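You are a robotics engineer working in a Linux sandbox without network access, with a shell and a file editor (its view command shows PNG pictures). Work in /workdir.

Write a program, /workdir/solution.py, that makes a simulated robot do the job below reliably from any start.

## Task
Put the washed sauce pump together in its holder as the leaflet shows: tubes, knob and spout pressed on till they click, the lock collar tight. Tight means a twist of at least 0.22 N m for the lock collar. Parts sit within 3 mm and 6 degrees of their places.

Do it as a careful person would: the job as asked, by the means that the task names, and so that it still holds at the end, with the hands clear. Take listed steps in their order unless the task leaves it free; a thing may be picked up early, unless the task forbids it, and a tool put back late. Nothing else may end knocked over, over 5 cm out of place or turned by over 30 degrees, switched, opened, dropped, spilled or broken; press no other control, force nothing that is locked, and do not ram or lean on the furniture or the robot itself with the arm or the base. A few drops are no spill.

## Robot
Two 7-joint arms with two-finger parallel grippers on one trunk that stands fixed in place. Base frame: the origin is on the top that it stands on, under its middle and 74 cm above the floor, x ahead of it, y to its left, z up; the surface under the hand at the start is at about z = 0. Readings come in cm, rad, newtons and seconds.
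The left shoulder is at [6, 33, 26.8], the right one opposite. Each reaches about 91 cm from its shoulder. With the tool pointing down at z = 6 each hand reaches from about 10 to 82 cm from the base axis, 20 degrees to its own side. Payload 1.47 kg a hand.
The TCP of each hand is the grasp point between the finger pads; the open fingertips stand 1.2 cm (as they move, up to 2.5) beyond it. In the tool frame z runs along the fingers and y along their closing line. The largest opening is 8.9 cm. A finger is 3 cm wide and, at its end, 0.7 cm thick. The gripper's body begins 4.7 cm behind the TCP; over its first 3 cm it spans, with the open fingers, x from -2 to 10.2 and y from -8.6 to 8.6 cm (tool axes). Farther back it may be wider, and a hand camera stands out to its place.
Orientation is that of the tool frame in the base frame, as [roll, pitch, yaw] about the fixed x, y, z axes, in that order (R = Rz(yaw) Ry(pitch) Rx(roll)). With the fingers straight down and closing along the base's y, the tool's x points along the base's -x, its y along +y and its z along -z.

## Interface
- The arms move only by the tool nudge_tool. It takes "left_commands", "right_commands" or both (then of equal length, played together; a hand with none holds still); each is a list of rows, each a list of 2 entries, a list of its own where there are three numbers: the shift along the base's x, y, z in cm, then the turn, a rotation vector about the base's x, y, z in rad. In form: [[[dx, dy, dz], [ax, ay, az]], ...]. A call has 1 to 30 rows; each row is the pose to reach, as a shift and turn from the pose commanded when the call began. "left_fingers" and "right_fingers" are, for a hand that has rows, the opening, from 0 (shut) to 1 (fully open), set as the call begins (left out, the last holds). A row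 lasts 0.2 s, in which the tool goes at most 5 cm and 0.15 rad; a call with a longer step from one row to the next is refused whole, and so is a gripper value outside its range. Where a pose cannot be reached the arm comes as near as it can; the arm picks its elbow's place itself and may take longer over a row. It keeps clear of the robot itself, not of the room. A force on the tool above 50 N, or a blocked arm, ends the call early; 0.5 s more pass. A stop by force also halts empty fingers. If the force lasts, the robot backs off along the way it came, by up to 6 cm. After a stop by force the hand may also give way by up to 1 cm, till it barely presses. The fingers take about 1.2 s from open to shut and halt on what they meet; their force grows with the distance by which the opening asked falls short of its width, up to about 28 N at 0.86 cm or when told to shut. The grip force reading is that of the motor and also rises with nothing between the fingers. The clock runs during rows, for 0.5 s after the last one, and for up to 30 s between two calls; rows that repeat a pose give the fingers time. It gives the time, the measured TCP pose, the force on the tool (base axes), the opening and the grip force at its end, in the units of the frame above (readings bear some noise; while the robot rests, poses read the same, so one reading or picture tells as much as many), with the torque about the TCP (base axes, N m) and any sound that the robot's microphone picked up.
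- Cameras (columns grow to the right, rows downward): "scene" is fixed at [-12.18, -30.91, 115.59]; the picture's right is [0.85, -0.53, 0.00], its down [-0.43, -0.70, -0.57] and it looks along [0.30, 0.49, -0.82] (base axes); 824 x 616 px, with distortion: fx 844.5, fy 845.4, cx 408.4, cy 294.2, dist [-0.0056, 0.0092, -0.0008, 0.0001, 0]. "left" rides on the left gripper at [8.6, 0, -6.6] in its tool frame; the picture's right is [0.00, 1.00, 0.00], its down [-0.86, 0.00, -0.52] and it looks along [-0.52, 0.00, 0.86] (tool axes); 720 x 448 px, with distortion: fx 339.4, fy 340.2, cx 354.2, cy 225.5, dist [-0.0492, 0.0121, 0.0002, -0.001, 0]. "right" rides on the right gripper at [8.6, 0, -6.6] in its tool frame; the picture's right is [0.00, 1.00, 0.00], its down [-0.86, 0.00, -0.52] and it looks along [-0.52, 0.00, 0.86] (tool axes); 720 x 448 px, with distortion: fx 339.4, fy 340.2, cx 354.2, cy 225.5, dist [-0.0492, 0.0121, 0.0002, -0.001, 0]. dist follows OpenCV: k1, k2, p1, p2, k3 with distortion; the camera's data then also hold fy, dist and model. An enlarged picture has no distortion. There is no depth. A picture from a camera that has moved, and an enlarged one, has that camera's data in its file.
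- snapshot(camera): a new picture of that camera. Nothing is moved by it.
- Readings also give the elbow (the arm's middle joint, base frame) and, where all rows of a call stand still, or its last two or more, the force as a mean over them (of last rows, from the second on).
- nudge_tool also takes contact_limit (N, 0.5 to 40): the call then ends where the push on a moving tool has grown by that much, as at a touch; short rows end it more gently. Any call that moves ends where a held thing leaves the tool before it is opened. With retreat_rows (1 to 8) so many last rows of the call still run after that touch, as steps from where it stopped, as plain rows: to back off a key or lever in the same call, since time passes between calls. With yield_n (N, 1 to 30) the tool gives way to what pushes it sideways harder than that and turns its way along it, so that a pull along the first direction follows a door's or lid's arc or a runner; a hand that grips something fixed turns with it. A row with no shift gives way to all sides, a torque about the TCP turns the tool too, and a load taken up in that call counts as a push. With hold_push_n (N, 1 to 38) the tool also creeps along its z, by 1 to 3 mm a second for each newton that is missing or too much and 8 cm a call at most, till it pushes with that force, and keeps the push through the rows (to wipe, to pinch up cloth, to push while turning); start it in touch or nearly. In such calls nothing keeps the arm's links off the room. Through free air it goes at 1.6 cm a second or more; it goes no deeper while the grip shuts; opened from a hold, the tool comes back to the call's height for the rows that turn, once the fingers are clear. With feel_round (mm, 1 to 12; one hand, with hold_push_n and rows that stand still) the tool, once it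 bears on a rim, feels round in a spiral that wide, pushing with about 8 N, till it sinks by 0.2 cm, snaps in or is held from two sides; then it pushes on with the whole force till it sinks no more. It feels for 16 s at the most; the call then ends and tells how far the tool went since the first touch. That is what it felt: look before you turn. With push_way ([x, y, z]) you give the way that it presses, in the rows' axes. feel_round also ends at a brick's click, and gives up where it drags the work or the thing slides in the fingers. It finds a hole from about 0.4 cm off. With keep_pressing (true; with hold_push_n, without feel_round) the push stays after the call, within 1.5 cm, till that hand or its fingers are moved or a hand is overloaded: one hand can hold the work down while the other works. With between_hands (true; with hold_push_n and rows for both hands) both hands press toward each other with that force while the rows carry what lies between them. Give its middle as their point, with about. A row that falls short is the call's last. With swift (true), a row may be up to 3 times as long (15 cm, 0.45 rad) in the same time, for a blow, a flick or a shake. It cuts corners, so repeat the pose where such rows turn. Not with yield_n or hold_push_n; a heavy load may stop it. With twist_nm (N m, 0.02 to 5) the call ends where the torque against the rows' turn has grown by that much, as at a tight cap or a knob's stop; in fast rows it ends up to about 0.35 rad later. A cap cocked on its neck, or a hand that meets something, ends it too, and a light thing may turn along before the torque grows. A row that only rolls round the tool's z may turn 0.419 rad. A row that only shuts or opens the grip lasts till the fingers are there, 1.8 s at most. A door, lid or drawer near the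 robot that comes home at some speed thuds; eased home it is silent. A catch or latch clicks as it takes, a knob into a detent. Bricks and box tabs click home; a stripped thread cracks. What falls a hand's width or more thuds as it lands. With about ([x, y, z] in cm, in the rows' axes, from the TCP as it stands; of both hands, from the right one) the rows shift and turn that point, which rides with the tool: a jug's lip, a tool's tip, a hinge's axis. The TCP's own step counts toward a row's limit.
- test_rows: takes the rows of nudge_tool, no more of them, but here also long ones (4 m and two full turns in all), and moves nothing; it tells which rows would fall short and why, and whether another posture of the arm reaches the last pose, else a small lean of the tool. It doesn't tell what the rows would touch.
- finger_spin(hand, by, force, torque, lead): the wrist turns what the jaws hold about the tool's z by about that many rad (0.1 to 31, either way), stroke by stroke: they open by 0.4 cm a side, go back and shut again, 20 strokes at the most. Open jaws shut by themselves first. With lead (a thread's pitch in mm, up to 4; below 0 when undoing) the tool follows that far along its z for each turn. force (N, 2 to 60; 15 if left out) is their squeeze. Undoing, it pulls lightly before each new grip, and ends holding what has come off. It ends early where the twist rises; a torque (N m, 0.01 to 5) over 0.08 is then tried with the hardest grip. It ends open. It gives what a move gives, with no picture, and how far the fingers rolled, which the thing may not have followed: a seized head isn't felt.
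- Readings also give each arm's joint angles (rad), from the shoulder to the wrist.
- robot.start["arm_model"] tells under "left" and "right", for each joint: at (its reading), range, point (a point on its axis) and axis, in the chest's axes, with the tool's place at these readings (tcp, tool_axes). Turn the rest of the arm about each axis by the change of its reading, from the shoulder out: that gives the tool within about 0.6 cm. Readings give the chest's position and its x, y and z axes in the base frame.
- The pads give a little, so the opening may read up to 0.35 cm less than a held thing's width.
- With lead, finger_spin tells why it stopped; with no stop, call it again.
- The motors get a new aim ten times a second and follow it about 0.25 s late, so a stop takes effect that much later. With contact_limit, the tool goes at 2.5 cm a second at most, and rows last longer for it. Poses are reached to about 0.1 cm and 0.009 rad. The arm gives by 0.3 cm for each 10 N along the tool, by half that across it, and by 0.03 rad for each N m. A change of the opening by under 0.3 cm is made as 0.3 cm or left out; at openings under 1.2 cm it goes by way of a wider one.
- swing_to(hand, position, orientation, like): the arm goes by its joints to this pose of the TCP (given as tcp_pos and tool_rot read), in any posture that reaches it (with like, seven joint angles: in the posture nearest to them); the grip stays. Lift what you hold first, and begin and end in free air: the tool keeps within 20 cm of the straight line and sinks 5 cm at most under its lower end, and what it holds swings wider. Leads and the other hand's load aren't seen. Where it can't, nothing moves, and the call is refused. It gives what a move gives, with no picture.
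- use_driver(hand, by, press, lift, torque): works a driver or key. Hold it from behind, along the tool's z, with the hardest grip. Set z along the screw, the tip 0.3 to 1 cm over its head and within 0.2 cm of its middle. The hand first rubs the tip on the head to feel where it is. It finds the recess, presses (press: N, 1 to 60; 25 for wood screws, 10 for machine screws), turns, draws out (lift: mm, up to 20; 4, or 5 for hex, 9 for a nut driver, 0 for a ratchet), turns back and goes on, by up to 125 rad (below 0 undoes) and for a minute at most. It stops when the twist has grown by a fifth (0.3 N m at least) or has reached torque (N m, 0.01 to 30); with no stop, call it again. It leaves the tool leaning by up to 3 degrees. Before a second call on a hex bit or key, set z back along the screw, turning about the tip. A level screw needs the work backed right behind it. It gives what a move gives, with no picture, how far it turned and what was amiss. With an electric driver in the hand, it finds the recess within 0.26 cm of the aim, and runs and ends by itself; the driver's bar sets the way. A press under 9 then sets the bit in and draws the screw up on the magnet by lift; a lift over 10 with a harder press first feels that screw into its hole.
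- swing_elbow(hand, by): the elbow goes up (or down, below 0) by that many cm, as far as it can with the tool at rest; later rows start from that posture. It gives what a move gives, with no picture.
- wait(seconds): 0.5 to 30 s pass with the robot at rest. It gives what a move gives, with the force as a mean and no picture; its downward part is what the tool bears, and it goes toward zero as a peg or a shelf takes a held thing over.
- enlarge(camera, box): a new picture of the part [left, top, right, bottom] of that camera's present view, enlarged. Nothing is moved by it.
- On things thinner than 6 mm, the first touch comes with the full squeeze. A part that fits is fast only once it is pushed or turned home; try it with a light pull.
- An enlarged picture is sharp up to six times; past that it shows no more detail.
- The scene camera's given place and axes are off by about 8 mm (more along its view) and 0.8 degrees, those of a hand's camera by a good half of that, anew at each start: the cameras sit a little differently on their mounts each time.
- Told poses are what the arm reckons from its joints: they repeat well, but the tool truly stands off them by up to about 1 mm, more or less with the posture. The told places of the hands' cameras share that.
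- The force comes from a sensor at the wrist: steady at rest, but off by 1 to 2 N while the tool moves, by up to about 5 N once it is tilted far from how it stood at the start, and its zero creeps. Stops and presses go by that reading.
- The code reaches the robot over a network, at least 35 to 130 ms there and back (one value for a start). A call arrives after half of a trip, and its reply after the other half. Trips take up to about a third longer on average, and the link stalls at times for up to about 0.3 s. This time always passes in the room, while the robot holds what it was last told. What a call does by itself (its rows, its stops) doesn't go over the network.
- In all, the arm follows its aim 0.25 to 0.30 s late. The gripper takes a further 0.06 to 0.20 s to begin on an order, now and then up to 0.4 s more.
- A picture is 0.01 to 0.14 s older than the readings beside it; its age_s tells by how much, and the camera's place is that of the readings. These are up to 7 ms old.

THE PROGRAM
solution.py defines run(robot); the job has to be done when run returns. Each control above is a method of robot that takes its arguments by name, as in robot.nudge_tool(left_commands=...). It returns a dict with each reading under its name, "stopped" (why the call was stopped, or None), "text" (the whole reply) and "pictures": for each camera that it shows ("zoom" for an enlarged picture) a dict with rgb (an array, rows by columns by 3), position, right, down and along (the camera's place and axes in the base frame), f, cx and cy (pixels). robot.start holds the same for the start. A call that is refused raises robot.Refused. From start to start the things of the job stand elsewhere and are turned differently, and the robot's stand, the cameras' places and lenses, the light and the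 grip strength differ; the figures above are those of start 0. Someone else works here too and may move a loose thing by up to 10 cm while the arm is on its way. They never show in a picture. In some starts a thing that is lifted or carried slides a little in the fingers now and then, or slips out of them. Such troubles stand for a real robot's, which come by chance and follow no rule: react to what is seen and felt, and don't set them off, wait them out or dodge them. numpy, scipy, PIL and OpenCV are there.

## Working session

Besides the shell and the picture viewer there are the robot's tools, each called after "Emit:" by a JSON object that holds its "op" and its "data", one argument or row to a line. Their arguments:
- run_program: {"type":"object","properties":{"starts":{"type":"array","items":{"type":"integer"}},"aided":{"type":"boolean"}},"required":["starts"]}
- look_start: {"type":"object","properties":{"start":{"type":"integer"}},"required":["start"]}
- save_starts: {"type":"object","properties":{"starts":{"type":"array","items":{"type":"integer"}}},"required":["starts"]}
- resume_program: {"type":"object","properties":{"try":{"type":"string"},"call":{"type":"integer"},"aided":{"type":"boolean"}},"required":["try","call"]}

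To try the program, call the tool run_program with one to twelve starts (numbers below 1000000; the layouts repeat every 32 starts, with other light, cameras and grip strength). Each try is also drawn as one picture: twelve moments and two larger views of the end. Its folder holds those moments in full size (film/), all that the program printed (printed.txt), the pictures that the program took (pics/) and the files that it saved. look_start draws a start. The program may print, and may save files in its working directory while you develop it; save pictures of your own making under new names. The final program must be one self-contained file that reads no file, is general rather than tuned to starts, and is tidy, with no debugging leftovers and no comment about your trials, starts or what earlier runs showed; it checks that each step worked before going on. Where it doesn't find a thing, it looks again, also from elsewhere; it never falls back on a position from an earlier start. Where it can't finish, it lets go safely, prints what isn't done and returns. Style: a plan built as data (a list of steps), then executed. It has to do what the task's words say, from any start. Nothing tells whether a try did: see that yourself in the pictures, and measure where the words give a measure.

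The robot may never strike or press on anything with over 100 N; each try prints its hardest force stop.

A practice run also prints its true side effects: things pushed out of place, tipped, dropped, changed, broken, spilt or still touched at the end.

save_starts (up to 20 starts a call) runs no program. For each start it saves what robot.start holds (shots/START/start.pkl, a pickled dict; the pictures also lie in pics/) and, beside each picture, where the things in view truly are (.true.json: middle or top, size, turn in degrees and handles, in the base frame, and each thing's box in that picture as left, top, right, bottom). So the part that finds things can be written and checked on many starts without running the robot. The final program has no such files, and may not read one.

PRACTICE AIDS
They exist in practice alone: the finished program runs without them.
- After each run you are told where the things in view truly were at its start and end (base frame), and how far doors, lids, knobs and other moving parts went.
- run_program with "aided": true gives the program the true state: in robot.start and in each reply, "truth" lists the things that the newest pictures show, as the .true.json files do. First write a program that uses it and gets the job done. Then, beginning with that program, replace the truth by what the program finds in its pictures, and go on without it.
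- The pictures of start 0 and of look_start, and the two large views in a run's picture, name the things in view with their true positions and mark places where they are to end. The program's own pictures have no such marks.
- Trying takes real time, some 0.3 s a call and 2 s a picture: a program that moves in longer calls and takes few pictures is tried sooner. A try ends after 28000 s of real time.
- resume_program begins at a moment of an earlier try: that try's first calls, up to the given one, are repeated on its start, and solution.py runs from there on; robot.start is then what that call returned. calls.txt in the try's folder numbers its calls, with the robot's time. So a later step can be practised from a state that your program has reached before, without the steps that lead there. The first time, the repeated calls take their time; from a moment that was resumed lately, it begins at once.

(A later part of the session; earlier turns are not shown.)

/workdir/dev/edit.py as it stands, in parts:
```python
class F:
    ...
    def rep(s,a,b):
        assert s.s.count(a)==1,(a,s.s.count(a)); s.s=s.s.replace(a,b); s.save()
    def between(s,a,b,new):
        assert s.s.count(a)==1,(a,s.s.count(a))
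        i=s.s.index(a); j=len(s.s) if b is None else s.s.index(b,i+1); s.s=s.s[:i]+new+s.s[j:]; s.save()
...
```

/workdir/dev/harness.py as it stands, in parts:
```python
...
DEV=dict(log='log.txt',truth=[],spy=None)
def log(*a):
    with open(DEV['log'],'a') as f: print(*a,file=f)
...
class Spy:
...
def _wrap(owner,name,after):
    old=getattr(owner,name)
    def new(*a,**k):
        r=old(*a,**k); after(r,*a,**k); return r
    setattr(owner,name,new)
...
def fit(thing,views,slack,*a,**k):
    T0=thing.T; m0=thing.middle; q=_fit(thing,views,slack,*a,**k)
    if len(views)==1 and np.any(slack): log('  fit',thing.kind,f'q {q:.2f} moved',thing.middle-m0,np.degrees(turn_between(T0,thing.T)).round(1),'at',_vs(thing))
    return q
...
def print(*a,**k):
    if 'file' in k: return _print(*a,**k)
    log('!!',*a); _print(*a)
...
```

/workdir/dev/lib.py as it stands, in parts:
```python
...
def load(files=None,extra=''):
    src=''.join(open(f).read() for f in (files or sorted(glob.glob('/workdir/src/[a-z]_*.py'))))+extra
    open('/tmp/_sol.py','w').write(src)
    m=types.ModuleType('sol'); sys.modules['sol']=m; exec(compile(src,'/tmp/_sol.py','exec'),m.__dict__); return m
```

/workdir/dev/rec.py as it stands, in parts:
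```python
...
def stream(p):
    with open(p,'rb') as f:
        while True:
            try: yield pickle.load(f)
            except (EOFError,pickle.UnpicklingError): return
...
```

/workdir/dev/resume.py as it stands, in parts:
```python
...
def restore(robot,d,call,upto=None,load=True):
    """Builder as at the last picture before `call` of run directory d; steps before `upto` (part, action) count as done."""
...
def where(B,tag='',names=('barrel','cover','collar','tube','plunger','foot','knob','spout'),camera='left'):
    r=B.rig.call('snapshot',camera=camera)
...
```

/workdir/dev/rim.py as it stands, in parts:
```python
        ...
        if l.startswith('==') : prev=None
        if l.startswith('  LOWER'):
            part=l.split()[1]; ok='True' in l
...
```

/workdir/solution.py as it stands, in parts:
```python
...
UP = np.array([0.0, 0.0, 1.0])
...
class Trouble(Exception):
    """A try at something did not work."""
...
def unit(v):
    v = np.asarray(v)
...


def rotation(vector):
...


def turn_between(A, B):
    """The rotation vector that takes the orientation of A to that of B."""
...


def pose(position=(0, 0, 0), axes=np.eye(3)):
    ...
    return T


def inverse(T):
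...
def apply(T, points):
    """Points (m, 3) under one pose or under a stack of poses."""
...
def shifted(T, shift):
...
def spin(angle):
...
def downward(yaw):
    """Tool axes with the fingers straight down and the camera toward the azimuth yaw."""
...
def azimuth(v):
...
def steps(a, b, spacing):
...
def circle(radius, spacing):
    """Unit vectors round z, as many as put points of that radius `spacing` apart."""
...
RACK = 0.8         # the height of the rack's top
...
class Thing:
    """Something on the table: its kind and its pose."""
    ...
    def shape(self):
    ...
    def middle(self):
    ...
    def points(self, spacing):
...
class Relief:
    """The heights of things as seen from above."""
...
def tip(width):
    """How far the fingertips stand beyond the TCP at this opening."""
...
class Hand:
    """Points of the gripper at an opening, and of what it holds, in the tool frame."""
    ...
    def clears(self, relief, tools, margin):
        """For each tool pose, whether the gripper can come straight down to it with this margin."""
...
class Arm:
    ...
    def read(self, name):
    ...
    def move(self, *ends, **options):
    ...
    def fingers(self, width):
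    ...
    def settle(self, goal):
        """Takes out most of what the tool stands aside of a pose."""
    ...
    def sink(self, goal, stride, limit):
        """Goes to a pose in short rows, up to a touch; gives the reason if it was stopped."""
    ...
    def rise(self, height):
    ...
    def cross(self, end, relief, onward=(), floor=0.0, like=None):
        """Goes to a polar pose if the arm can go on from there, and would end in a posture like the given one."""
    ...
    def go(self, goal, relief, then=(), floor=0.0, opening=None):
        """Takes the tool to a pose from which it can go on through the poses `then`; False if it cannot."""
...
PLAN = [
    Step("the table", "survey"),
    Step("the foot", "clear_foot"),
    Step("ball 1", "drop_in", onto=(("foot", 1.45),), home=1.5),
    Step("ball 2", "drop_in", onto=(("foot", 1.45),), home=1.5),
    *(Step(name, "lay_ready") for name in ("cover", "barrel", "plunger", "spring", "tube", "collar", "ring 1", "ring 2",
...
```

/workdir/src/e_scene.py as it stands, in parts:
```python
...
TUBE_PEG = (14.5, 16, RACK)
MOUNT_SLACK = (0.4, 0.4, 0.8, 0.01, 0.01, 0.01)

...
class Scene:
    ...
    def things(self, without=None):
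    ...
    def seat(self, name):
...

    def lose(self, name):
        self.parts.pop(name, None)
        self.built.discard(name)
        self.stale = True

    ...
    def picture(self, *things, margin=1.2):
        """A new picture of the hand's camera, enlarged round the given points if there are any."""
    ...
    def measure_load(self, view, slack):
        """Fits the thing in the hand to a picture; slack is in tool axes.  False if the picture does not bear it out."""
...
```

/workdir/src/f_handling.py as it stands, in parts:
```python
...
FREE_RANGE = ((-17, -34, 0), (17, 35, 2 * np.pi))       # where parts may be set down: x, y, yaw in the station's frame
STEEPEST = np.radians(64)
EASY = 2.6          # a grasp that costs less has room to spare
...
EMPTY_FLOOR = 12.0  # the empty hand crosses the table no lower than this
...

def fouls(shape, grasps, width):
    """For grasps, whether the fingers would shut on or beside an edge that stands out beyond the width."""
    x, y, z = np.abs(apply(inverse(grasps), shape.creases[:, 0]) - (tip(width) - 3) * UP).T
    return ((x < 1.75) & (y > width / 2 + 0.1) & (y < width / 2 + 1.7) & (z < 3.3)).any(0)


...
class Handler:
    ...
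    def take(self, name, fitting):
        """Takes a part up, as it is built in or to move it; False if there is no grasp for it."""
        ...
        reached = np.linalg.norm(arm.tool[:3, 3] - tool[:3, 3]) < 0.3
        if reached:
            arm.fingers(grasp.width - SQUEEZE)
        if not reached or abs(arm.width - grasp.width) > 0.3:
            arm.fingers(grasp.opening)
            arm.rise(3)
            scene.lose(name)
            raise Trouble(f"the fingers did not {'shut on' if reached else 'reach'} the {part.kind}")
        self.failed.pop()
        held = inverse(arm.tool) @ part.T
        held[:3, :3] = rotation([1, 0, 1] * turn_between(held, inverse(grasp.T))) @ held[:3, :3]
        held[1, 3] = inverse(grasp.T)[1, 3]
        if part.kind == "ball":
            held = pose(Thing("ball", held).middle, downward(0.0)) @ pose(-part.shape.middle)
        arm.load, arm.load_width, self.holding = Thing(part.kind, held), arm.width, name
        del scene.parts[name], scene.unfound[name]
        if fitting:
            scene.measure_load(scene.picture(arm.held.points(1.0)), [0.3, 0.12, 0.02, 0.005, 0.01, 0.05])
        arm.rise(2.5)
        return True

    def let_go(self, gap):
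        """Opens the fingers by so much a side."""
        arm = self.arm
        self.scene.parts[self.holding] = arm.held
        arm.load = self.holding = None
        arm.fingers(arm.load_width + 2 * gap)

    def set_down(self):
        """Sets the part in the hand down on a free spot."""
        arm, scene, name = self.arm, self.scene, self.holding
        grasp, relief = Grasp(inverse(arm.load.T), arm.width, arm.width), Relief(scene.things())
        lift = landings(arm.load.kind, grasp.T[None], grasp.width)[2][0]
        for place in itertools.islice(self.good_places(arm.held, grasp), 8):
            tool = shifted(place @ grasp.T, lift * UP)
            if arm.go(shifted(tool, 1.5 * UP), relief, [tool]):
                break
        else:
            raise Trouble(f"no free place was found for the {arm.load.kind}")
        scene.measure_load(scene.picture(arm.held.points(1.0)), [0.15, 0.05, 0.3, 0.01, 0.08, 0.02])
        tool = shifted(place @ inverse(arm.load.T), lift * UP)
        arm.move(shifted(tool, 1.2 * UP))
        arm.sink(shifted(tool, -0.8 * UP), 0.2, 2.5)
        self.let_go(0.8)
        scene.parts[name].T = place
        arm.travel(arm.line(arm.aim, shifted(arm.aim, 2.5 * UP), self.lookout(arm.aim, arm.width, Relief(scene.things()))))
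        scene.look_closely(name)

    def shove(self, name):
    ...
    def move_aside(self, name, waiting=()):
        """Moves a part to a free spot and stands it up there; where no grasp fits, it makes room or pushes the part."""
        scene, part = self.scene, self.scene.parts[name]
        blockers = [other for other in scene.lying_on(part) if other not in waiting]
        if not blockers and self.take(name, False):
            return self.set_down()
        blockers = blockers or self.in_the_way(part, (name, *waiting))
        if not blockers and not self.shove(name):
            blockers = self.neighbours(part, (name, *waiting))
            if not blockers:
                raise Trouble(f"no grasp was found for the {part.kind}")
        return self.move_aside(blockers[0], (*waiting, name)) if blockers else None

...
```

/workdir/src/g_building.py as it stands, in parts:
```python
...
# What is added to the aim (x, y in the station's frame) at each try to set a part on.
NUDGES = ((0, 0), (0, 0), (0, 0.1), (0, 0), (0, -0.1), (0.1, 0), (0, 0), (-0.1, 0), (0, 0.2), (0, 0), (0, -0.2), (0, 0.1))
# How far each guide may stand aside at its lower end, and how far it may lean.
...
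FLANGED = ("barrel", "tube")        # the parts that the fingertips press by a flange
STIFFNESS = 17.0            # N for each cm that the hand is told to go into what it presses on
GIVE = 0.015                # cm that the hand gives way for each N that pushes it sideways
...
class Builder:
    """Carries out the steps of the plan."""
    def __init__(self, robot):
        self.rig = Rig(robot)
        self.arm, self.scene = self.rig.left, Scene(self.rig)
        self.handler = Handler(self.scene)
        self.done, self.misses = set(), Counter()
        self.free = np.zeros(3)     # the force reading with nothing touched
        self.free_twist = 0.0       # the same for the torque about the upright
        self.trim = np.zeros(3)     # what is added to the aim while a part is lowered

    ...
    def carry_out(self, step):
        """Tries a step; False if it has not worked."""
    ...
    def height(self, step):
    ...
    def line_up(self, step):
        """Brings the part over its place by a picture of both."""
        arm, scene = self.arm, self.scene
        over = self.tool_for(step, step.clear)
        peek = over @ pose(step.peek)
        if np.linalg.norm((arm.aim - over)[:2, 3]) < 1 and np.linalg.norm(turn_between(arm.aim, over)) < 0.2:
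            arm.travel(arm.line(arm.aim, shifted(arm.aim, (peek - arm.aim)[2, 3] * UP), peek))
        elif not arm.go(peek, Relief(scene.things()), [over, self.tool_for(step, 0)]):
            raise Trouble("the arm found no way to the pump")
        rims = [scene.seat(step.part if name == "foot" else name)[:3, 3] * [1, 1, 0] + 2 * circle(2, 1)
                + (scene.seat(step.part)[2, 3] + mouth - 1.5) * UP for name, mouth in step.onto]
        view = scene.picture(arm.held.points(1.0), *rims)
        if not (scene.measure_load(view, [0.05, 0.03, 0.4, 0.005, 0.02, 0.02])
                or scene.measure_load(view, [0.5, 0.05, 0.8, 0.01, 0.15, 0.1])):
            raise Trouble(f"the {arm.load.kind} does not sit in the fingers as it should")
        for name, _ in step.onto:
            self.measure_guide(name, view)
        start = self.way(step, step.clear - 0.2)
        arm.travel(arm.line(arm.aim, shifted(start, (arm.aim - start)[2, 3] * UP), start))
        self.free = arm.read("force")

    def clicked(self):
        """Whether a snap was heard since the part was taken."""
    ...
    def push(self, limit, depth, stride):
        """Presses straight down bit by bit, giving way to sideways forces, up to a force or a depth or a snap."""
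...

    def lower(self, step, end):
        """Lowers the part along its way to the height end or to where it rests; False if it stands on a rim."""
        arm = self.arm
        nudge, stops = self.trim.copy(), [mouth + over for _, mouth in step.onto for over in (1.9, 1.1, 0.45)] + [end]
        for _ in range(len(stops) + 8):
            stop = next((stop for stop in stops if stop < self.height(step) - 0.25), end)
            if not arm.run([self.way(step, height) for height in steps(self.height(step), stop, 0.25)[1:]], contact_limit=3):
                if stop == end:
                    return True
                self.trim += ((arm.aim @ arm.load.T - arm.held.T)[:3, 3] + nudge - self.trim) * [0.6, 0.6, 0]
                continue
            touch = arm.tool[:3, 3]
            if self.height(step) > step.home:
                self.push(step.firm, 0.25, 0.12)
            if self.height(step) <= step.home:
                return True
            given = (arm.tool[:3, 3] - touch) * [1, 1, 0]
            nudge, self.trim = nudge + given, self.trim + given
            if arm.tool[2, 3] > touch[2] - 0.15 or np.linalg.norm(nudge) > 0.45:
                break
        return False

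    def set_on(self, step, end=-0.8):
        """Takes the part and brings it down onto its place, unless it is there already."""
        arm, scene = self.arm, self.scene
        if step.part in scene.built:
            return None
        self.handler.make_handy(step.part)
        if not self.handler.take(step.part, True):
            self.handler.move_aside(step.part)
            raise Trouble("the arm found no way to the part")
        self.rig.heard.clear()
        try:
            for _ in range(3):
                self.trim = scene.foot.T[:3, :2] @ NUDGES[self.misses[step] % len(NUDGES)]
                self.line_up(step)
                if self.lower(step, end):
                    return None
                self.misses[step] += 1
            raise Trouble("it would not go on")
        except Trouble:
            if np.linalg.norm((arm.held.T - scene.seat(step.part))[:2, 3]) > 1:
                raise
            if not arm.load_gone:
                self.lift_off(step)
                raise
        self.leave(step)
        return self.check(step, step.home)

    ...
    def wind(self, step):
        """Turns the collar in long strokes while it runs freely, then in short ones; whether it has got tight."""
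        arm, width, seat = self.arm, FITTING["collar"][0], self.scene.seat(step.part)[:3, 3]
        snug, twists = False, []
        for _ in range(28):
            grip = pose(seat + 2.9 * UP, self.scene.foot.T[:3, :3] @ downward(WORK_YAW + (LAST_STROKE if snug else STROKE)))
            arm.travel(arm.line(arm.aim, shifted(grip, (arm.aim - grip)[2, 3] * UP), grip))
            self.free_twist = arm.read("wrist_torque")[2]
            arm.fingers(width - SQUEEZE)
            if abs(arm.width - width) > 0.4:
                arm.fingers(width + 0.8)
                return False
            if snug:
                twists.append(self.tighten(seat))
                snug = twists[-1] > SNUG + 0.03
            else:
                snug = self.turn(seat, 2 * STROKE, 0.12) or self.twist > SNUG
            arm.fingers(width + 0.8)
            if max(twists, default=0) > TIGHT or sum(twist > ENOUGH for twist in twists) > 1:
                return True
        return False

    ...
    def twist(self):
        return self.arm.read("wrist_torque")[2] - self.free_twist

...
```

```bash
cd /workdir; sed -i "s/if l.startswith('  LOWER'):/if l.startswith('  LOWER') and 'held' in l:/" dev/rim.py; python dev/rim.py 2>&1 | tail -80
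```

```text
164 spring  h 8.27 Fz 11.1 contact [ 1.18 -1.47] off [0.12 0.11] true~ [0.11 0.1 ]
164 spring  h 6.98 Fz 13.7 contact [ 0.5  -0.07] off [0.09 0.84] true~ [0.19 0.81]
164 spring  h 8.02 Fz 11.2 contact [ 0.26 -1.03] off [0.17 0.12] true~ [ 0.16 -0.17]
164 spring  h 8.03 Fz 10.3 contact [-0.18 -1.37] off [0.06 0.05] true~ [ 0.14 -0.4 ]
164 spring  h 8.01 Fz 11.1 contact [-0.62 -1.08] off [0.21 0.06] true~ [ 0.24 -0.41]
164 spring  h 7.93 Fz 11.4 contact [-0.42 -0.94] off [-0.03  0.14] true~ [-0.02 -0.27]
164 spring  h 7.77 Fz 10.9 contact [-0.58 -0.72] off [0.   0.46] true~ [ 0.06 -0.02]
164 spring  h 7.87 Fz 10.8 contact [ 0.47 -1.79] off [ 0.14 -0.14] true~ [ 0.24 -0.7 ]
164 cover   h 1.99 Fz 10.2 contact [-0.83  0.53] off [-0.05  0.41] true~ [0.01 0.42]
164 cover   h 2.01 Fz 11.9 contact [-0.16 -0.15] off [-0.03  0.38] true~ [-0.03  0.42]
164 cover   h 2.01 Fz 11.6 contact [-1.12 -0.3 ] off [-0.03  0.34] true~ [-0.01  0.39]
164 cover   h 4.05 Fz 10.4 contact [ 0.03 -2.31] off [0.01 0.25] true~ [0.02 0.28]
164 cover   h 4.07 Fz 11.5 contact [-2.14 -2.62] off [0.15 0.39] true~ [0.16 0.43]
164 cover   h 2.00 Fz 13.6 contact [-0.39 -1.07] off [-0.11  0.54] true~ [-0.05  0.44]
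      ok                                          off [-0.19  0.44] true~ [-0.13  0.37]
164 ring    h 5.44 Fz 11.6 contact [-0.49 -0.34] off [0.11 0.04] true~ [ 0.08 -0.21]
      ok                                          off [-0.05  0.1 ] true~ [-0.06 -0.14]
169 barrel  h 1.37 Fz 9.2 contact [-1.23  3.34] off [ 0.03 -0.12] true~ [ 0.08 -0.13]
169 barrel  h 1.36 Fz 10.9 contact [0.37 1.36] off [ 0.06 -0.02] true~ [ 0.03 -0.02]
      ok                                          off [-0.05  0.09] true~ [-0.03  0.02]
169 cover   h 1.52 Fz -0.3 contact [15.85  5.69] off [-0.06  0.39] true~ [-0.06  0.41]
      ok                                          off [0.01 0.36] true~ [-0.01  0.3 ]
169 collar  h 5.93 Fz 11.2 contact [-0.02  1.22] off [ 0.08 -0.08] true~ [ 0.08 -0.13]
      ok                                          off [-0.07  0.03] true~ [-0.09  0.16]
173 tube    h 1.52 Fz 11.4 contact [0.96 1.54] off [ 0.01 -0.08] true~ [-0.02 -0.18]
      ok                                          off [0.05 0.1 ] true~ [0.03 0.09]
175 plunger h 4.08 Fz 6.6 contact [0.57 1.06] off [0.11 0.01] true~ [ 0.11 -0.01]
      ok                                          off [-0.04 -0.01] true~ [-0.07 -0.15]
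175 spout   h 1.33 Fz 10.6 contact [-0.27 -0.65] off [ 0.03 -0.04] true~ [0.14 0.04]
175 spout   h 1.28 Fz 10.3 contact [-0.09 -1.39] off [ 0.02 -0.05] true~ [0.46 0.11]
175 spout   h 1.33 Fz 10.3 contact [-0.51 -1.15] off [0.06 0.03] true~ [0.55 0.23]
175 spout   h 1.31 Fz 10.4 contact [-1.31 -0.33] off [0.   0.02] true~ [0.25 0.16]
      ok                                          off [-0.1  -0.17] true~ [ 0.19 -0.1 ]
182 tube    h 1.42 Fz 9.3 contact [-1.29  1.06] off [ 0.08 -0.19] true~ [17.35 18.88]
      ok                                          off [ 0.01 -0.03] true~ [17.45 18.94]
183 barrel  h 1.49 Fz 9.3 contact [-0.43  1.53] off [0.02 0.  ] true~ [0.08 0.01]
      ok                                          off [-0.02  0.03] true~ [0.   0.03]
183 tube    h 1.46 Fz 12.2 contact [-1.12  0.09] off [ 0.09 -0.06] true~ [ 0.19 -0.17]
183 tube    h 1.48 Fz 9.2 contact [-1.49  0.94] off [ 0.08 -0.02] true~ [ 0.14 -0.08]
183 tube    h 1.50 Fz 9.9 contact [-1.62  0.06] off [0.11 0.08] true~ [ 0.12 -0.07]
183 tube    h 1.52 Fz 9.8 contact [-0.99  0.26] off [ 0.1  -0.08] true~ [ 0.09 -0.1 ]
183 tube    h 1.51 Fz 9.9 contact [-0.61  1.  ] off [ 0.05 -0.11] true~ [ 0.   -0.12]
183 tube    h 1.51 Fz 9.4 contact [-1.54  0.46] off [ 0.09 -0.01] true~ [ 0.03 -0.12]
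183 ring    h 4.38 Fz 9.4 contact [-0.77  0.3 ] off [ 0.08 -0.07] true~ [ 0.1  -0.17]
      ok                                          off [0.07 0.02] true~ [ 0.03 -0.16]
183 knob    h 1.17 Fz 11.5 contact [-0.37 -0.26] off [0.12 0.09] true~ [ 0.18 -0.06]
183 knob    h 1.15 Fz 9.6 contact [0.32 0.64] off [0.1  0.02] true~ [ 0.13 -0.15]
      ok                                          off [0.   0.13] true~ [ 0.   -0.02]
183 spout   h 1.35 Fz 11.8 contact [-0.01 -0.12] off [ 0.06 -0.05] true~ [-0.29  0.03]
      ok                                          off [-0.11  0.12] true~ [-0.44  0.09]
```

```bash
cd /workdir; cat dev/resume.py dev/x.sh; python - <<'EOF'
import pickle,numpy as np
f=pickle.load(open('/workdir/dev/found/156.pkl','rb')); np.set_printoptions(precision=2,suppress=True)
print(f['station'][:3,3]); 
for n,(k,T) in f['parts'].items(): print(n,(T[:3,3]-f['station'][:3,3]),T[2,2].round(2))
EOF
```

```text
# ======== resume harness
import sys; sys.path.insert(0,'/workdir/dev')
from rec import stream,unpack
def restore(robot,d,call,upto=None,load=True):
    """Builder as at the last picture before `call` of run directory d; steps before `upto` (part, action) count as done."""
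    d='/workdir/runs/'+d; first=unpack(next(stream(d+'/replies.pkl')))
    st=[x for x in stream(d+'/states.pkl') if x['n']<=call][-1]
    now=robot.start; robot.start=first
    B=Builder(Spy(robot)); sc=B.scene
    B.rig.call('wait',seconds=0.5); B.arm.aim=B.arm.tool; B.rig.right.aim=B.rig.right.tool
    sc.station,sc.foot=Thing('station',st['station']),Thing('foot',st['foot']); sc.leaflets=[Thing('leaflet',T) for T in st['leaflets']]
    sc.parts={k:Thing(*p) for k,p in st['parts'].items()}; sc.built=set(st['built']); sc.mount_error[:]=st['mount_error']
    if load and st['load']:
        B.arm.load=Thing(*st['load']); B.arm.load_width=B.arm.width
        B.handler.holding=next(n for n in WANTED if n not in sc.parts and kind_of(n)==st['load'][0])
    if upto: B.done=set(itertools.takewhile(lambda s:(s.part,s.action)!=upto,PLAN))
    return B
def go_on(B,until=None):
    troubles=Counter()
    while (left := [step for step in PLAN if not B.has_done(step)]) and troubles[left[0]] < TRIES and left[0].part!=until:
        troubles[left[0]] += not B.carry_out(left[0])
    if not until: B.withdraw()
    print('left',[s.part for s in left])
def where(B,tag='',names=('barrel','cover','collar','tube','plunger','foot','knob','spout'),camera='left'):
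    r=B.rig.call('snapshot',camera=camera)
    log('  TRUTH',tag,' | '.join(f"{NAMES[x['name']]} {x['centre']} y{x['yaw']:.0f} t{x['tilt']}" for x in r['truth'] if NAMES.get(x['name']) in names and np.linalg.norm((x['centre']-B.scene.foot.T[:3,3])[:2])<7))
# build solution.py for an experiment: bash dev/x.sh file.py
cd /workdir; cat src/[a-z]_*.py dev/harness.py dev/resume.py $1 > solution.py; python -m py_compile solution.py
[30.04  1.51  0.  ]
tube [14.54 15.99  0.8 ] 1.0
cover [-14.08   4.54   0.  ] 1.0
knob [  3.68 -34.12   0.  ] 1.0
spout [ 13.45 -12.63   0.  ] 1.0
plunger [  1.2  -11.72   0.  ] 1.0
barrel [-8.09 21.09  1.8 ] 0.05
ring 1 [-10.75 -13.48   0.  ] 1.0
ring 2 [17.95  8.59  0.  ] 1.0
ball 1 [ 7.81  1.33 -0.  ] 1.0
ball 2 [ 6.33 16.86  1.25] 1.0
collar [ 17.36 -20.56   0.  ] 1.0
spring [-7.81 32.62  0.  ] 1.0
```

```bash
cd /workdir; cat > /tmp/e.py <<'EOF'
import sys; sys.path.insert(0,'/workdir/dev')
from edit import F
f=F('e_scene.py')
f.rep('''MOUNT_SLACK = ''','''CUP, CUP_BORE = np.array([(6.5, 16, 2.3)]), 1.55        # the middle of the rim of the rack's cup
MOUNT_SLACK = ''')
f.rep('''    def lose(self, name):''','''    def lies_in_cup(self, part):
        x, y, z = part.middle - apply(self.station.T, CUP)[0]
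        return part.kind == "ball" and np.hypot(x, y) < CUP_BORE and z < 0.3

    def lose(self, name):''')
f=F('f_handling.py')
f.rep('''def fouls(''','''def cup_pinch(ball, station, swerve):
    """The tool pose at which the fingers' corners reach into the rack's cup, as near to a ball's middle as they go."""
    rim = apply(station.T, CUP)[0]
    aside, down = (ball.middle - rim) * [1, 1, 0], rim[2] - RACK - ball.shape.middle[2]
    axes = downward(azimuth(-aside) + swerve) @ rotation([0, np.arctan2(down, np.linalg.norm(aside)) / 2, 0])
    corner = rim + CUP_DIP * unit(spin(swerve) @ aside - down * UP)
    return pose(corner - axes @ (-1.5, 0, tip(CUP_OPENING)), axes)


def fouls(''')
f.rep('''STEEPEST = ''','''CUP_OPENING, CUP_DIP = 1.35, 0.8       # at about this opening the fingers' corners get so far from the middle of the cup's rim
STEEPEST = ''')
f.rep('''        self.failed.pop()
        held = inverse(arm.tool) @ part.T
        held[:3, :3] = rotation([1, 0, 1] * turn_between(held, inverse(grasp.T))) @ held[:3, :3]
        held[1, 3] = inverse(grasp.T)[1, 3]
        if part.kind == "ball":
            held = pose(Thing("ball", held).middle, downward(0.0)) @ pose(-part.shape.middle)
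        arm.load, arm.load_width, self.holding = Thing(part.kind, held), arm.width, name
        del scene.parts[name], scene.unfound[name]
        if fitting:
            scene.measure_load(scene.picture(arm.held.points(1.0)), [0.3, 0.12, 0.02, 0.005, 0.01, 0.05])
        arm.rise(2.5)
        return True
''','''        self.failed.pop()
        self.note_held(name, grasp.T)
        if fitting:
            scene.measure_load(scene.picture(arm.held.points(1.0)), [0.3, 0.12, 0.02, 0.005, 0.01, 0.05])
        arm.rise(2.5)
        return True

    def note_held(self, name, grasp):
        """Notes a part as being in the hand, squared up between the fingers as in the grasp (a pose in its frame)."""
        arm, part = self.arm, self.scene.parts.pop(name)
        held = inverse(arm.tool) @ part.T
        held[:3, :3] = rotation([1, 0, 1] * turn_between(held, inverse(grasp))) @ held[:3, :3]
        held[1, 3] = inverse(grasp)[1, 3]
        if part.kind == "ball":
            held = pose(Thing("ball", held).middle * [1, 0, 1], downward(0.0)) @ pose(-part.shape.middle)
        arm.load, arm.load_width, self.holding = Thing(part.kind, held), arm.width, name
        del self.scene.unfound[name]

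    def fish_out(self, name):
        """Takes a ball up from the rack's cup, which is too narrow for more than the fingers' corners."""
        arm, scene, ball = self.arm, self.scene, self.scene.parts[name]
        station, hand = Thing("station", scene.station.T), Hand(CUP_OPENING)
        others, relief = [station, *(part for part in scene.parts.values() if part is not ball)], Relief(scene.things())
        for swerve in (0, 0.25, -0.25, 0.5, -0.5):
            over = shifted(cup_pinch(ball, station, swerve), 1.5 * UP)
            if (hand.clears(relief, over[None], 0.4)[0]
                    and arm.go(shifted(over, 4 * UP), relief, [shifted(over, -1.5 * UP)], EMPTY_FLOOR, 4.0)):
                break
        else:
            return False
        ball.T = pose((*ball.middle[:2], RACK))
        view = scene.picture(apply(station.T, CUP) + 2 * circle(2, 1))
        fit(station, [view], [0.2, 0.2, 0, 0, 0, 0], 0.3, [ball, *others[1:]], pivot=ball.middle)
        seen = fit(ball, [view], [0.4, 0.4, 0, 0, 0, 0], 0.4, others) > 0.3
        if seen:
            tool = cup_pinch(ball, station, swerve)
            arm.move(shifted(tool, 1.3 * UP), width=CUP_OPENING)
            arm.settle(shifted(tool, 1.3 * UP))
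            arm.sink(shifted(arm.aim, -1.6 * UP), 0.15, 2.5)
            arm.move(shifted(arm.aim, -0.25 * UP))
            arm.fingers(0.2)
        if not seen or arm.width < 0.85:
            arm.rise(3)
            scene.lose(name)
            raise Trouble("the fingers did not get the ball out of the cup")
        self.note_held(name, inverse(ball.T) @ arm.tool)
        arm.sink(shifted(arm.aim, 2.5 * UP), 0.25, 20)
        return True
''')
f.rep('''        if not blockers and self.take(name, False):''','''        if not blockers and (self.fish_out(name) if scene.lies_in_cup(part) else self.take(name, False)):''')
f=F('g_building.py')
f.rep('''STIFFNESS = ''','''INNER = ("ball", "spring", "plunger")       # the parts that go into their guide, not over it
STIFFNESS = ''')
f.between('''    def lower(self, step, end):''','''    def set_on(''','''    def off_the_rim(self, step):
        """The way that leads a part off the rim on which it stands, as the torque tells where the two touch."""
        arm, scene = self.arm, self.scene
        force, torque = arm.read("force") - self.free, 100 * (arm.read("wrist_torque") - self.free_torque)
        guide, _ = min(step.onto, key=lambda met: abs(met[1] - self.height(step)))
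        axis, z = scene.seat(step.part if guide == "foot" else guide)[:3, 3], arm.held.T[2, 3]
        lever = ((z - arm.tool[2, 3]) * force + np.cross(UP, torque)) / max(force[2], 1)
        way = unit((arm.tool[:3, 3] + lever - axis - self.aside(guide, z)) * [1, 1, 0])
        return -way if arm.load.kind in INNER else way

    def lower(self, step, end):
        """Lowers the part along its way to the height end or to where it rests; False if it stays on a rim."""
        arm, rims = self.arm, 0
        nudge, stops = self.trim.copy(), [mouth + over for _, mouth in step.onto for over in (1.9, 1.1, 0.45)] + [end]
        for _ in range(len(stops) + 14):
            stop = next((stop for stop in stops if stop < self.height(step) - 0.25), end)
            if not arm.run([self.way(step, height) for height in steps(self.height(step), stop, 0.25)[1:]], contact_limit=3):
                if stop == end:
                    return True
                self.trim += ((arm.aim @ arm.load.T - arm.held.T)[:3, 3] + nudge - self.trim) * [0.6, 0.6, 0]
                continue
            touch = arm.tool[:3, 3]
            if self.height(step) > step.home:
                self.push(step.firm, 0.25, 0.12)
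            if self.height(step) <= step.home:
                return True
            stuck = arm.tool[2, 3] > touch[2] - 0.15
            given = 0.12 * self.off_the_rim(step) if stuck else (arm.tool[:3, 3] - touch) * [1, 1, 0]
            nudge, self.trim, rims = nudge + given, self.trim + given, rims + stuck
            if rims > 3 or np.linalg.norm(nudge) > 0.45:
                break
            if stuck:
                arm.move(self.way(step, self.height(step) + 0.9))
        return False

''')
f.rep('''        self.free_twist = 0.0       # the same for the torque about the upright
''','''        self.free_torque = np.zeros(3)
''')
f.rep('''        self.free = arm.read("force")

    def clicked''','''        self.tare()

    def tare(self):
        self.free, self.free_torque = self.arm.read("force"), self.arm.read("wrist_torque")

    def clicked''')
f.rep('''        self.free = arm.read("force")
        arm.sink''','''        self.tare()
        arm.sink''')
f.rep('''            self.free_twist = arm.read("wrist_torque")[2]
''','''            self.tare()
''')
f.rep('''        return self.arm.read("wrist_torque")[2] - self.free_twist''','''        return (self.arm.read("wrist_torque") - self.free_torque)[2]''')
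f.rep("NUDGES = ((0, 0), (0, 0), (0, 0.1), (0, 0), (0, -0.1), (0.1, 0), (0, 0), (-0.1, 0), (0, 0.2), (0, 0), (0, -0.2), (0, 0.1))",
      "NUDGES = ((0, 0), (0, 0), (0, 0.15), (0, 0), (0, -0.15), (0.15, 0), (0, 0), (-0.15, 0))")
EOF
python /tmp/e.py; cat >> dev/harness.py <<'EOF'
_wrap(Builder,'off_the_rim',lambda r,s,st:log('  RIM',st.part,r[:2],f'height {s.height(st):.2f}','held',s.arm.held.T[:2,3]))
EOF
cat > /tmp/x1.py <<'EOF'
def run(robot):
    B=Builder(Spy(robot))
    try:
        B.carry_out(PLAN[0])
        name=next(n for n in('ball 1','ball 2') if B.scene.lies_in_cup(B.scene.parts[n]))
        r=B.handler.fish_out(name); log('FISH',r)
        B.scene.picture(B.arm.held.points(1.0),margin=3)
        log([t for t in DEV['truth'] if 'ball' in t['name']])
        B.handler.set_down()
        log([t for t in DEV['truth'] if 'ball' in t['name']])
    except Exception: log('CRASH',traceback.format_exc())
EOF
bash dev/x.sh /tmp/x1.py; python -m pyflakes solution.py | grep -v redefinition | head
```

```text
python3.13: No module named pyflakes
```

Emit:
{"op": "run_program", "data": {
  "starts": [188],
  "aided": true
}}

```text
start 188: the program ran to its end; ended at 107 s after 70 calls; force stops 0; side effects: none; picture: runs/025_start188/film.png
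truly, at the start (base frame, cm): valve ball middle [37.8, 2.8, 0.7], turned -73.0 degrees; valve ball middle [36.4, 18.2, 1.5], turned 89.0 degrees; return spring middle [22.1, 34.1, 2.3], turned -28.0 degrees; plunger middle [31.2, -10.2, 5.0], turned 176.0 degrees; pump cover middle [15.9, 6.0, 0.4], turned -43.0 degrees; portion ring middle [19.3, -12.0, 0.6], turned 18.0 degrees; portion ring middle [48.0, 10.1, 0.6], turned 159.0 degrees; pump barrel middle [17.4, 20.5, 2.1], turned 96.0 degrees; outlet tube middle [44.5, 17.5, 6.8], turned -90.0 degrees; lock collar middle [47.4, -19.1, 0.9], turned 7.0 degrees; red knob middle [33.7, -32.6, 1.5], turned -129.0 degrees; swivel spout middle [40.7, -11.1, 1.6], turned -180.0 degrees; sauce pump leaflet middle [61.4, 1.5, 13.3], turned -90.0 degrees; valve foot middle [30.0, 1.5, 2.3], turned -90.0 degrees; brass rinse nozzle middle [40.0, -41.5, 1.8], turned -90.0 degrees; grey wash jet middle [35.0, -41.5, 1.8], turned -90.0 degrees
truly, at the end (base frame, cm): valve ball middle [37.8, 2.8, 0.7], turned -73.0 degrees; valve ball middle [36.5, 18.4, 1.5], turned 85.0 degrees; return spring middle [22.1, 34.1, 2.3], turned -28.0 degrees; plunger middle [31.2, -10.2, 5.0], turned 176.0 degrees; pump cover middle [15.9, 6.0, 0.4], turned -43.0 degrees; portion ring middle [19.3, -12.0, 0.6], turned 18.0 degrees; portion ring middle [48.0, 10.1, 0.6], turned 159.0 degrees; pump barrel middle [17.4, 20.5, 2.1], turned 96.0 degrees; outlet tube middle [44.5, 17.5, 6.8], turned -90.0 degrees; lock collar middle [47.4, -19.1, 0.9], turned 7.0 degrees; red knob middle [33.7, -32.6, 1.5], turned -129.0 degrees; swivel spout middle [40.7, -11.1, 1.6], turned -180.0 degrees; valve foot middle [30.0, 1.5, 2.3], turned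 -90.0 degrees; sauce pump leaflet middle [61.4, 1.5, 13.3], turned -90.0 degrees; wide wash arm middle [23.5, -70.5, 1.2], turned -90.0 degrees
```

```bash
cd /workdir; tail -28 runs/025_start188/log.txt | cut -c1-200; ls runs/025_start188/pics | tail -3
```

```text
  SEARCH spout 0.66 [ 40.79 -11.22   1.55] lean 0.0 err [ 0.09 -0.12 -0.05] tilt 0
  SEARCH plunger 0.65 [ 31.37 -10.33   5.  ] lean 0.0 err [ 0.17 -0.13  0.  ] tilt 0
  SEARCH barrel 0.62 [17.61 20.36  2.06] lean 87.0 err [ 0.21 -0.14 -0.04] tilt 87
  SEARCH ring 0.77 [ 19.43 -12.07   0.6 ] lean 0.0 err [ 0.13 -0.07  0.  ] tilt 0
  SEARCH ring 0.75 [48.14 10.    0.6 ] lean 0.0 err [ 0.14 -0.1   0.  ] tilt 0
  SEARCH ball 0.91 [37.99  2.75  0.65] lean 0.0 err [ 0.19 -0.05 -0.05] tilt 0
  SEARCH ball 0.73 [36.62 18.14  1.45] lean 0.0 err [ 0.22 -0.06 -0.05] tilt 0
  SEARCH collar 0.72 [ 47.54 -19.14   0.85] lean 0.0 err [ 0.14 -0.04 -0.05] tilt 0
  SEARCH spring 0.69 [22.35 34.04  2.25] lean 0.0 err [ 0.25 -0.06 -0.05] tilt 0
58 t89 nul 1 fingers=0.45 p 34.92 20.89 31.03 r 3.142 0.0 1.566 F 0.3 0.3 0.0 M -0.06 0.06 0.01 w 3.96  
60 t91 nul 3  p 34.91 20.88 30.01 r 3.142 0.0 1.566 F 0.1 0.1 0.0 M -0.02 0.03 0.0 w 3.96  
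61 t95 swl 0  p 36.64 17.6 30.03 r -3.14 0.003 -1.469 F 0.1 0.3 -0.1 M -0.04 0.03 0.0 w 3.96  
63 t97 nul 9  p 36.65 17.59 10.08 r 3.138 -0.427 -1.473 F 0.2 0.3 0.1 M -0.05 0.03 -0.02 w 3.96  
65 enlarge camera=left box=[262, 228, 448, 343]
  fit station q 0.76 moved [-0.09 -0.06  0.  ] [0. 0. 0.] at [35.1  11.59  1.15] lean 0.0
  fit ball q 0.82 moved [-0.11  0.02  0.  ] [0. 0. 0.] at [36.51 18.16  1.45] lean 0.0 err [ 0.11 -0.04 -0.05] tilt 0
66 t100 nul 2 fingers=0.15 p 36.63 17.54 5.96 r -3.14 -0.408 -1.45 F 0.1 0.0 0.0 M -0.02 0.03 -0.01 w 1.36  
67 t103 nul 11 limit=2.5 p 36.6 17.47 4.53 r -3.14 -0.408 -1.45 F -0.6 0.3 0.8 M -0.04 0.06 -0.02 w 1.32 row 11: touch 
68 t104 nul 1  p 36.66 17.48 4.49 r -3.136 -0.41 -1.452 F -0.6 1.0 4.7 M -0.03 0.03 -0.02 w 1.32  
69 t106 nul 1 fingers=0.02 p 36.65 17.37 4.4 r 3.14 -0.413 -1.452 F 0.3 -3.6 1.9 M -0.14 0.02 -0.01 w 0.0  
70 t106 nul 1  p 36.59 17.5 7.32 r 3.14 -0.403 -1.452 F 0.4 0.0 0.3 M -0.01 0.06 -0.03 w 0.2 row 1: the held thing left the tool 
CRASH Traceback (most recent call last):
  File "solution.py", line 2400, in run
    r=B.handler.fish_out(name); log('FISH',r)
  File "solution.py", line 1724, in fish_out
    raise Trouble("the fingers did not get the ball out of the cup")
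<run_path>.Trouble: the fingers did not get the ball out of the cup

066_left.png
076_zoom.json
076_zoom.png
```

View /workdir/runs/025_start188/pics/076_zoom.png

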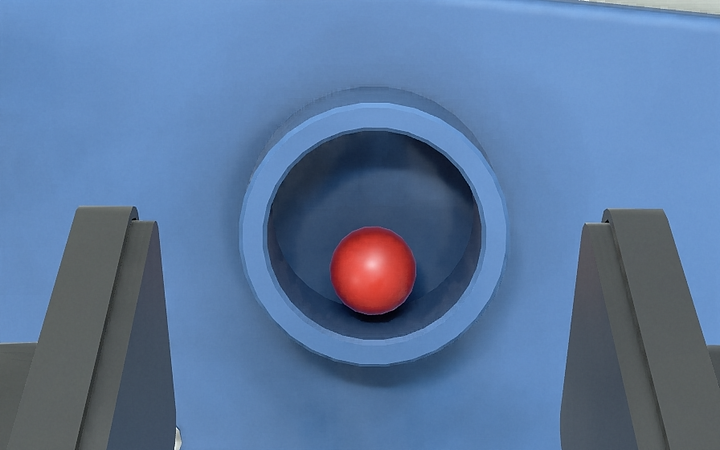

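```bash
cd /workdir; python - <<'EOF'
import sys; sys.path.insert(0,'dev')
from rec import *
R=list(stream('runs/025_start188/replies.pkl'))
for n in (67,68,69,70): print(n,R[n][1]['text'][:900],'\n')
EOF
tail -8 runs/025_start188/calls.txt | cut -c1-200
```

```text
67 t: 102.9
left_tcp_pos: [36.6, 17.47, 4.53]
left_tool_rot: [-3.14, -0.408, -1.45]
left_force: [-0.6, 0.3, 0.8]
left_wrist_torque: [-0.04, 0.06, -0.02]
left_grip_width: 1.32
left_grip_force: 0.0
left_joint angles: [0.857, -0.068, -0.464, 2.775, 0.997, 0.387, -1.986]
left_elbow: [9.51, 32.51, 56.41]
right_tcp_pos: [9.36, -80.75, 34.71]
right_tool_rot: [3.14, 0.0, -0.096]
right_force: [0.0, 0.0, 0.0]
right_wrist_torque: [0.0, -0.01, -0.01]
right_grip_width: 8.88
right_grip_force: 0.0
right_joint angles: [-2.379, 0.0, 0.878, 1.7, 0.0, 1.44, -1.403]
right_elbow: [6.4, -38.19, 56.1]
left joints allow a turn about the tool's z of: [1.047, -5.061]
chest position: [-0.0, 0.01, 26.81]
chest axes: [[1.0, 0.0, 0.0], [0.0, 1.0, 0.0], [0.0, 0.0, 1.0]]
stopped in row 11 (left hand): the force on the tool changed by as much as was asked; the commanded pose now lies on the row's line, as far along as the  

68 t: 103.7
left_tcp_pos: [36.66, 17.48, 4.49]
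left_tool_rot: [-3.136, -0.41, -1.452]
left_force: [-0.6, 1.0, 4.7]
left_wrist_torque: [-0.03, 0.03, -0.02]
left_grip_width: 1.32
left_grip_force: 0.0
left_joint angles: [0.857, -0.065, -0.464, 2.773, 1.009, 0.386, -1.998]
left_elbow: [9.59, 32.41, 56.3]
right_tcp_pos: [9.36, -80.75, 34.71]
right_tool_rot: [3.14, 0.0, -0.096]
right_force: [0.0, 0.0, 0.0]
right_wrist_torque: [0.0, -0.01, -0.01]
right_grip_width: 8.88
right_grip_force: 0.1
right_joint angles: [-2.379, 0.0, 0.878, 1.7, 0.0, 1.44, -1.403]
right_elbow: [6.4, -38.19, 56.1]
left joints allow a turn about the tool's z of: [1.047, -5.061]
chest position: [-0.0, 0.01, 26.81]
chest axes: [[1.0, 0.0, 0.0001], [0.0, 1.0, 0.0], [-0.0001, 0.0, 1.0]] 

69 t: 105.6
left_tcp_pos: [36.65, 17.37, 4.4]
left_tool_rot: [3.14, -0.413, -1.452]
left_force: [0.3, -3.6, 1.9]
left_mean force: [0.13, -2.73, 2.3]
left_wrist_torque: [-0.14, 0.02, -0.01]
left_grip_width: 0.0
left_grip_force: 22.1
left_joint angles: [0.857, -0.056, -0.464, 2.768, 1.021, 0.394, -2.011]
left_elbow: [9.8, 32.19, 56.28]
right_tcp_pos: [9.36, -80.75, 34.71]
right_tool_rot: [3.14, 0.0, -0.096]
right_force: [0.1, 0.0, -0.1]
right_mean force: [0.04, -0.01, 0.06]
right_wrist_torque: [0.01, 0.0, -0.01]
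right_grip_width: 8.88
right_grip_force: 0.0
right_joint angles: [-2.379, 0.0, 0.878, 1.7, 0.0, 1.44, -1.403]
right_elbow: [6.4, -38.19, 56.1]
left joints allow a turn about the tool's z of: [1.047, -5.061]
chest position: [-0.0, 0.01, 26.81]
chest axes: [[1.0, 0.0, 0.0], [0.0, 1.0, 0.0], [0.0, 0.0, 1.0]] 

70 t: 106.5
left_tcp_pos: [36.59, 17.5, 7.32]
left_tool_rot: [3.14, -0.403, -1.452]
left_force: [0.4, 0.0, 0.3]
left_wrist_torque: [-0.01, 0.06, -0.03]
left_grip_width: 0.2
left_grip_force: 0.1
left_joint angles: [0.785, -0.195, -0.433, 2.803, 0.721, 0.426, -1.749]
left_elbow: [6.8, 35.31, 56.5]
right_tcp_pos: [9.35, -80.75, 34.7]
right_tool_rot: [3.14, 0.0, -0.096]
right_force: [-0.1, 0.1, 0.0]
right_wrist_torque: [0.0, -0.02, 0.0]
right_grip_width: 8.88
right_grip_force: 0.0
right_joint angles: [-2.379, 0.0, 0.878, 1.7, 0.0, 1.44, -1.403]
right_elbow: [6.4, -38.19, 56.1]
left joints allow a turn about the tool's z of: [2.618, -4.887]
chest position: [-0.0, 0.01, 26.81]
chest axes: [[1.0, 0.0, 0.0], [0.0, 1.0, 0.0], [0.0, 0.0, 1.0]]
stopped in row 1 (left hand): the held thing left the tool; the commanded pose is now the measured one 

63 97.3 s nudge_tool
64 98.3 s wait
65 98.4 s enlarge
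66 100.1 s nudge_tool
67 102.9 s nudge_tool
68 103.7 s nudge_tool
69 105.6 s nudge_tool
70 106.5 s nudge_tool
```

```bash
cd /workdir; cat > /tmp/x1.py <<'EOF'
def run(robot):
    B=restore(robot,'025_start188',65); arm,scene=B.arm,B.scene
    try:
        ball=scene.parts['ball 2']; station=Thing('station',shifted(scene.station.T,np.array([-0.09,-0.06,0])))
        ball.T=pose((36.51,18.16,0.8)); rim=apply(station.T,CUP)[0]; u=unit((ball.middle-rim)*[1,1,0]); log('rim',rim,'u',u)
        for pitch,cus in ((0.41,(0.3,0.5,0.65,0.8,0.95)),(0.6,(0.1,0.3,0.5,0.7)),(0.78,(-0.2,0,0.2,0.4))):
            for cu in cus:
                axes=downward(azimuth(-u))@rotation([0,pitch,0]); tool=pose(rim+cu*u-axes@(-1.5,0,tip(1.35)),axes)
                arm.move(shifted(tool,0.5*UP),width=1.4); arm.settle(shifted(tool,0.5*UP)); f0=arm.read('force')
                r=arm.sink(shifted(arm.aim,-1.8*UP),0.12,2); arm.move(shifted(arm.aim,-0.12*UP)); arm.run([arm.aim]*2)
                c=apply(arm.tool,np.array([(-1.5,0,tip(1.35))]))[0]-rim; f=arm.read('force')-f0
                log('PROBE',pitch,cu,'corner u %.2f v %.2f z %.2f'%(c@u,c@np.cross(UP,u),c[2]),'F u %.1f v %.1f z %.1f'%(f@u,f@np.cross(UP,u),f[2]),bool(r))
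                arm.rise(1.3)
        where(B,names=('ball',))
        log([t['centre'] for t in DEV['truth'] if 'ball' in t['name']])
    except Exception: log('CRASH',traceback.format_exc())
EOF
bash dev/x.sh /tmp/x1.py
```

```text
(no output)
```

Emit:
{"op": "resume_program", "data": {
  "try": "025_start188",
  "call": 65,
  "aided": true
}}

```text
start 188: the program ran to its end; ended at 183 s after 70 calls; force stops 0; side effects: none; picture: runs/026_start188/film.png
truly, at the start (base frame, cm): valve ball middle [37.8, 2.8, 0.7], turned -73.0 degrees; valve ball middle [36.4, 18.2, 1.5], turned 89.0 degrees; return spring middle [22.1, 34.1, 2.3], turned -28.0 degrees; plunger middle [31.2, -10.2, 5.0], turned 176.0 degrees; pump cover middle [15.9, 6.0, 0.4], turned -43.0 degrees; portion ring middle [19.3, -12.0, 0.6], turned 18.0 degrees; portion ring middle [48.0, 10.1, 0.6], turned 159.0 degrees; pump barrel middle [17.4, 20.5, 2.1], turned 96.0 degrees; outlet tube middle [44.5, 17.5, 6.8], turned -90.0 degrees; lock collar middle [47.4, -19.1, 0.9], turned 7.0 degrees; red knob middle [33.7, -32.6, 1.5], turned -129.0 degrees; swivel spout middle [40.7, -11.1, 1.6], turned -180.0 degrees; sauce pump leaflet middle [61.4, 1.5, 13.3], turned -90.0 degrees; valve foot middle [30.0, 1.5, 2.3], turned -90.0 degrees; brass rinse nozzle middle [40.0, -41.5, 1.8], turned -90.0 degrees; grey wash jet middle [35.0, -41.5, 1.8], turned -90.0 degrees
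truly, at the end (base frame, cm): valve ball middle [37.8, 2.8, 0.7], turned -73.0 degrees; valve ball middle [36.5, 18.2, 1.5], turned 89.0 degrees; return spring middle [22.1, 34.1, 2.3], turned -28.0 degrees; plunger middle [31.2, -10.2, 5.0], turned 176.0 degrees; pump cover middle [15.9, 6.0, 0.4], turned -43.0 degrees; portion ring middle [19.3, -12.0, 0.6], turned 18.0 degrees; portion ring middle [48.0, 10.1, 0.6], turned 159.0 degrees; pump barrel middle [17.4, 20.5, 2.1], turned 96.0 degrees; outlet tube middle [44.5, 17.5, 6.8], turned -90.0 degrees; lock collar middle [47.4, -19.1, 0.9], turned 7.0 degrees; red knob middle [33.7, -32.6, 1.5], turned -129.0 degrees; swivel spout middle [40.7, -11.1, 1.6], turned -180.0 degrees; valve foot middle [30.0, 1.5, 2.3], turned -90.0 degrees; sauce pump leaflet middle [61.4, 1.5, 13.3], turned -90.0 degrees; wide wash arm middle [23.5, -70.5, 1.2], turned -90.0 degrees
```

```bash
cd /workdir; d=$(ls -d runs/* | tail -1); grep -E "PROBE|CRASH|rim|array|Error" $d/log.txt | cut -c1-200
```

```text
rim [36.6  17.35  2.3 ] u [-0.12  0.99 -0.  ]
PROBE 0.41 0.3 corner u 0.27 v -0.03 z -0.52 F u 0.4 v 1.0 z 3.0 True
PROBE 0.41 0.5 corner u 0.53 v 0.00 z -0.68 F u 0.5 v 1.4 z 3.2 True
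PROBE 0.41 0.65 corner u 0.58 v -0.03 z -0.72 F u 0.6 v 1.2 z 2.9 True
PROBE 0.41 0.8 corner u 0.85 v 0.01 z -0.19 F u 0.0 v 1.2 z 3.0 True
PROBE 0.41 0.95 corner u 0.88 v -0.05 z -0.14 F u 0.2 v 1.0 z 3.4 True
PROBE 0.6 0.1 corner u 0.13 v 0.08 z -0.77 F u 0.4 v 1.4 z 2.5 True
PROBE 0.6 0.3 corner u 0.32 v 0.00 z -0.83 F u 0.4 v 1.3 z 1.9 True
PROBE 0.6 0.5 corner u 0.46 v 0.06 z -0.82 F u -0.7 v 1.2 z 1.0 True
PROBE 0.6 0.7 corner u 0.67 v 0.00 z -0.30 F u -2.2 v 1.2 z 2.5 True
PROBE 0.78 -0.2 corner u -0.12 v 0.07 z -0.77 F u -0.2 v 1.2 z 1.1 True
PROBE 0.78 0 corner u 0.01 v -0.04 z -0.61 F u 0.5 v 1.5 z 1.0 True
PROBE 0.78 0.2 corner u 0.13 v 0.03 z -0.90 F u -1.0 v 0.9 z 2.5 True
PROBE 0.78 0.4 corner u 0.36 v 0.01 z -0.66 F u -1.4 v 0.7 z 2.5 True
```

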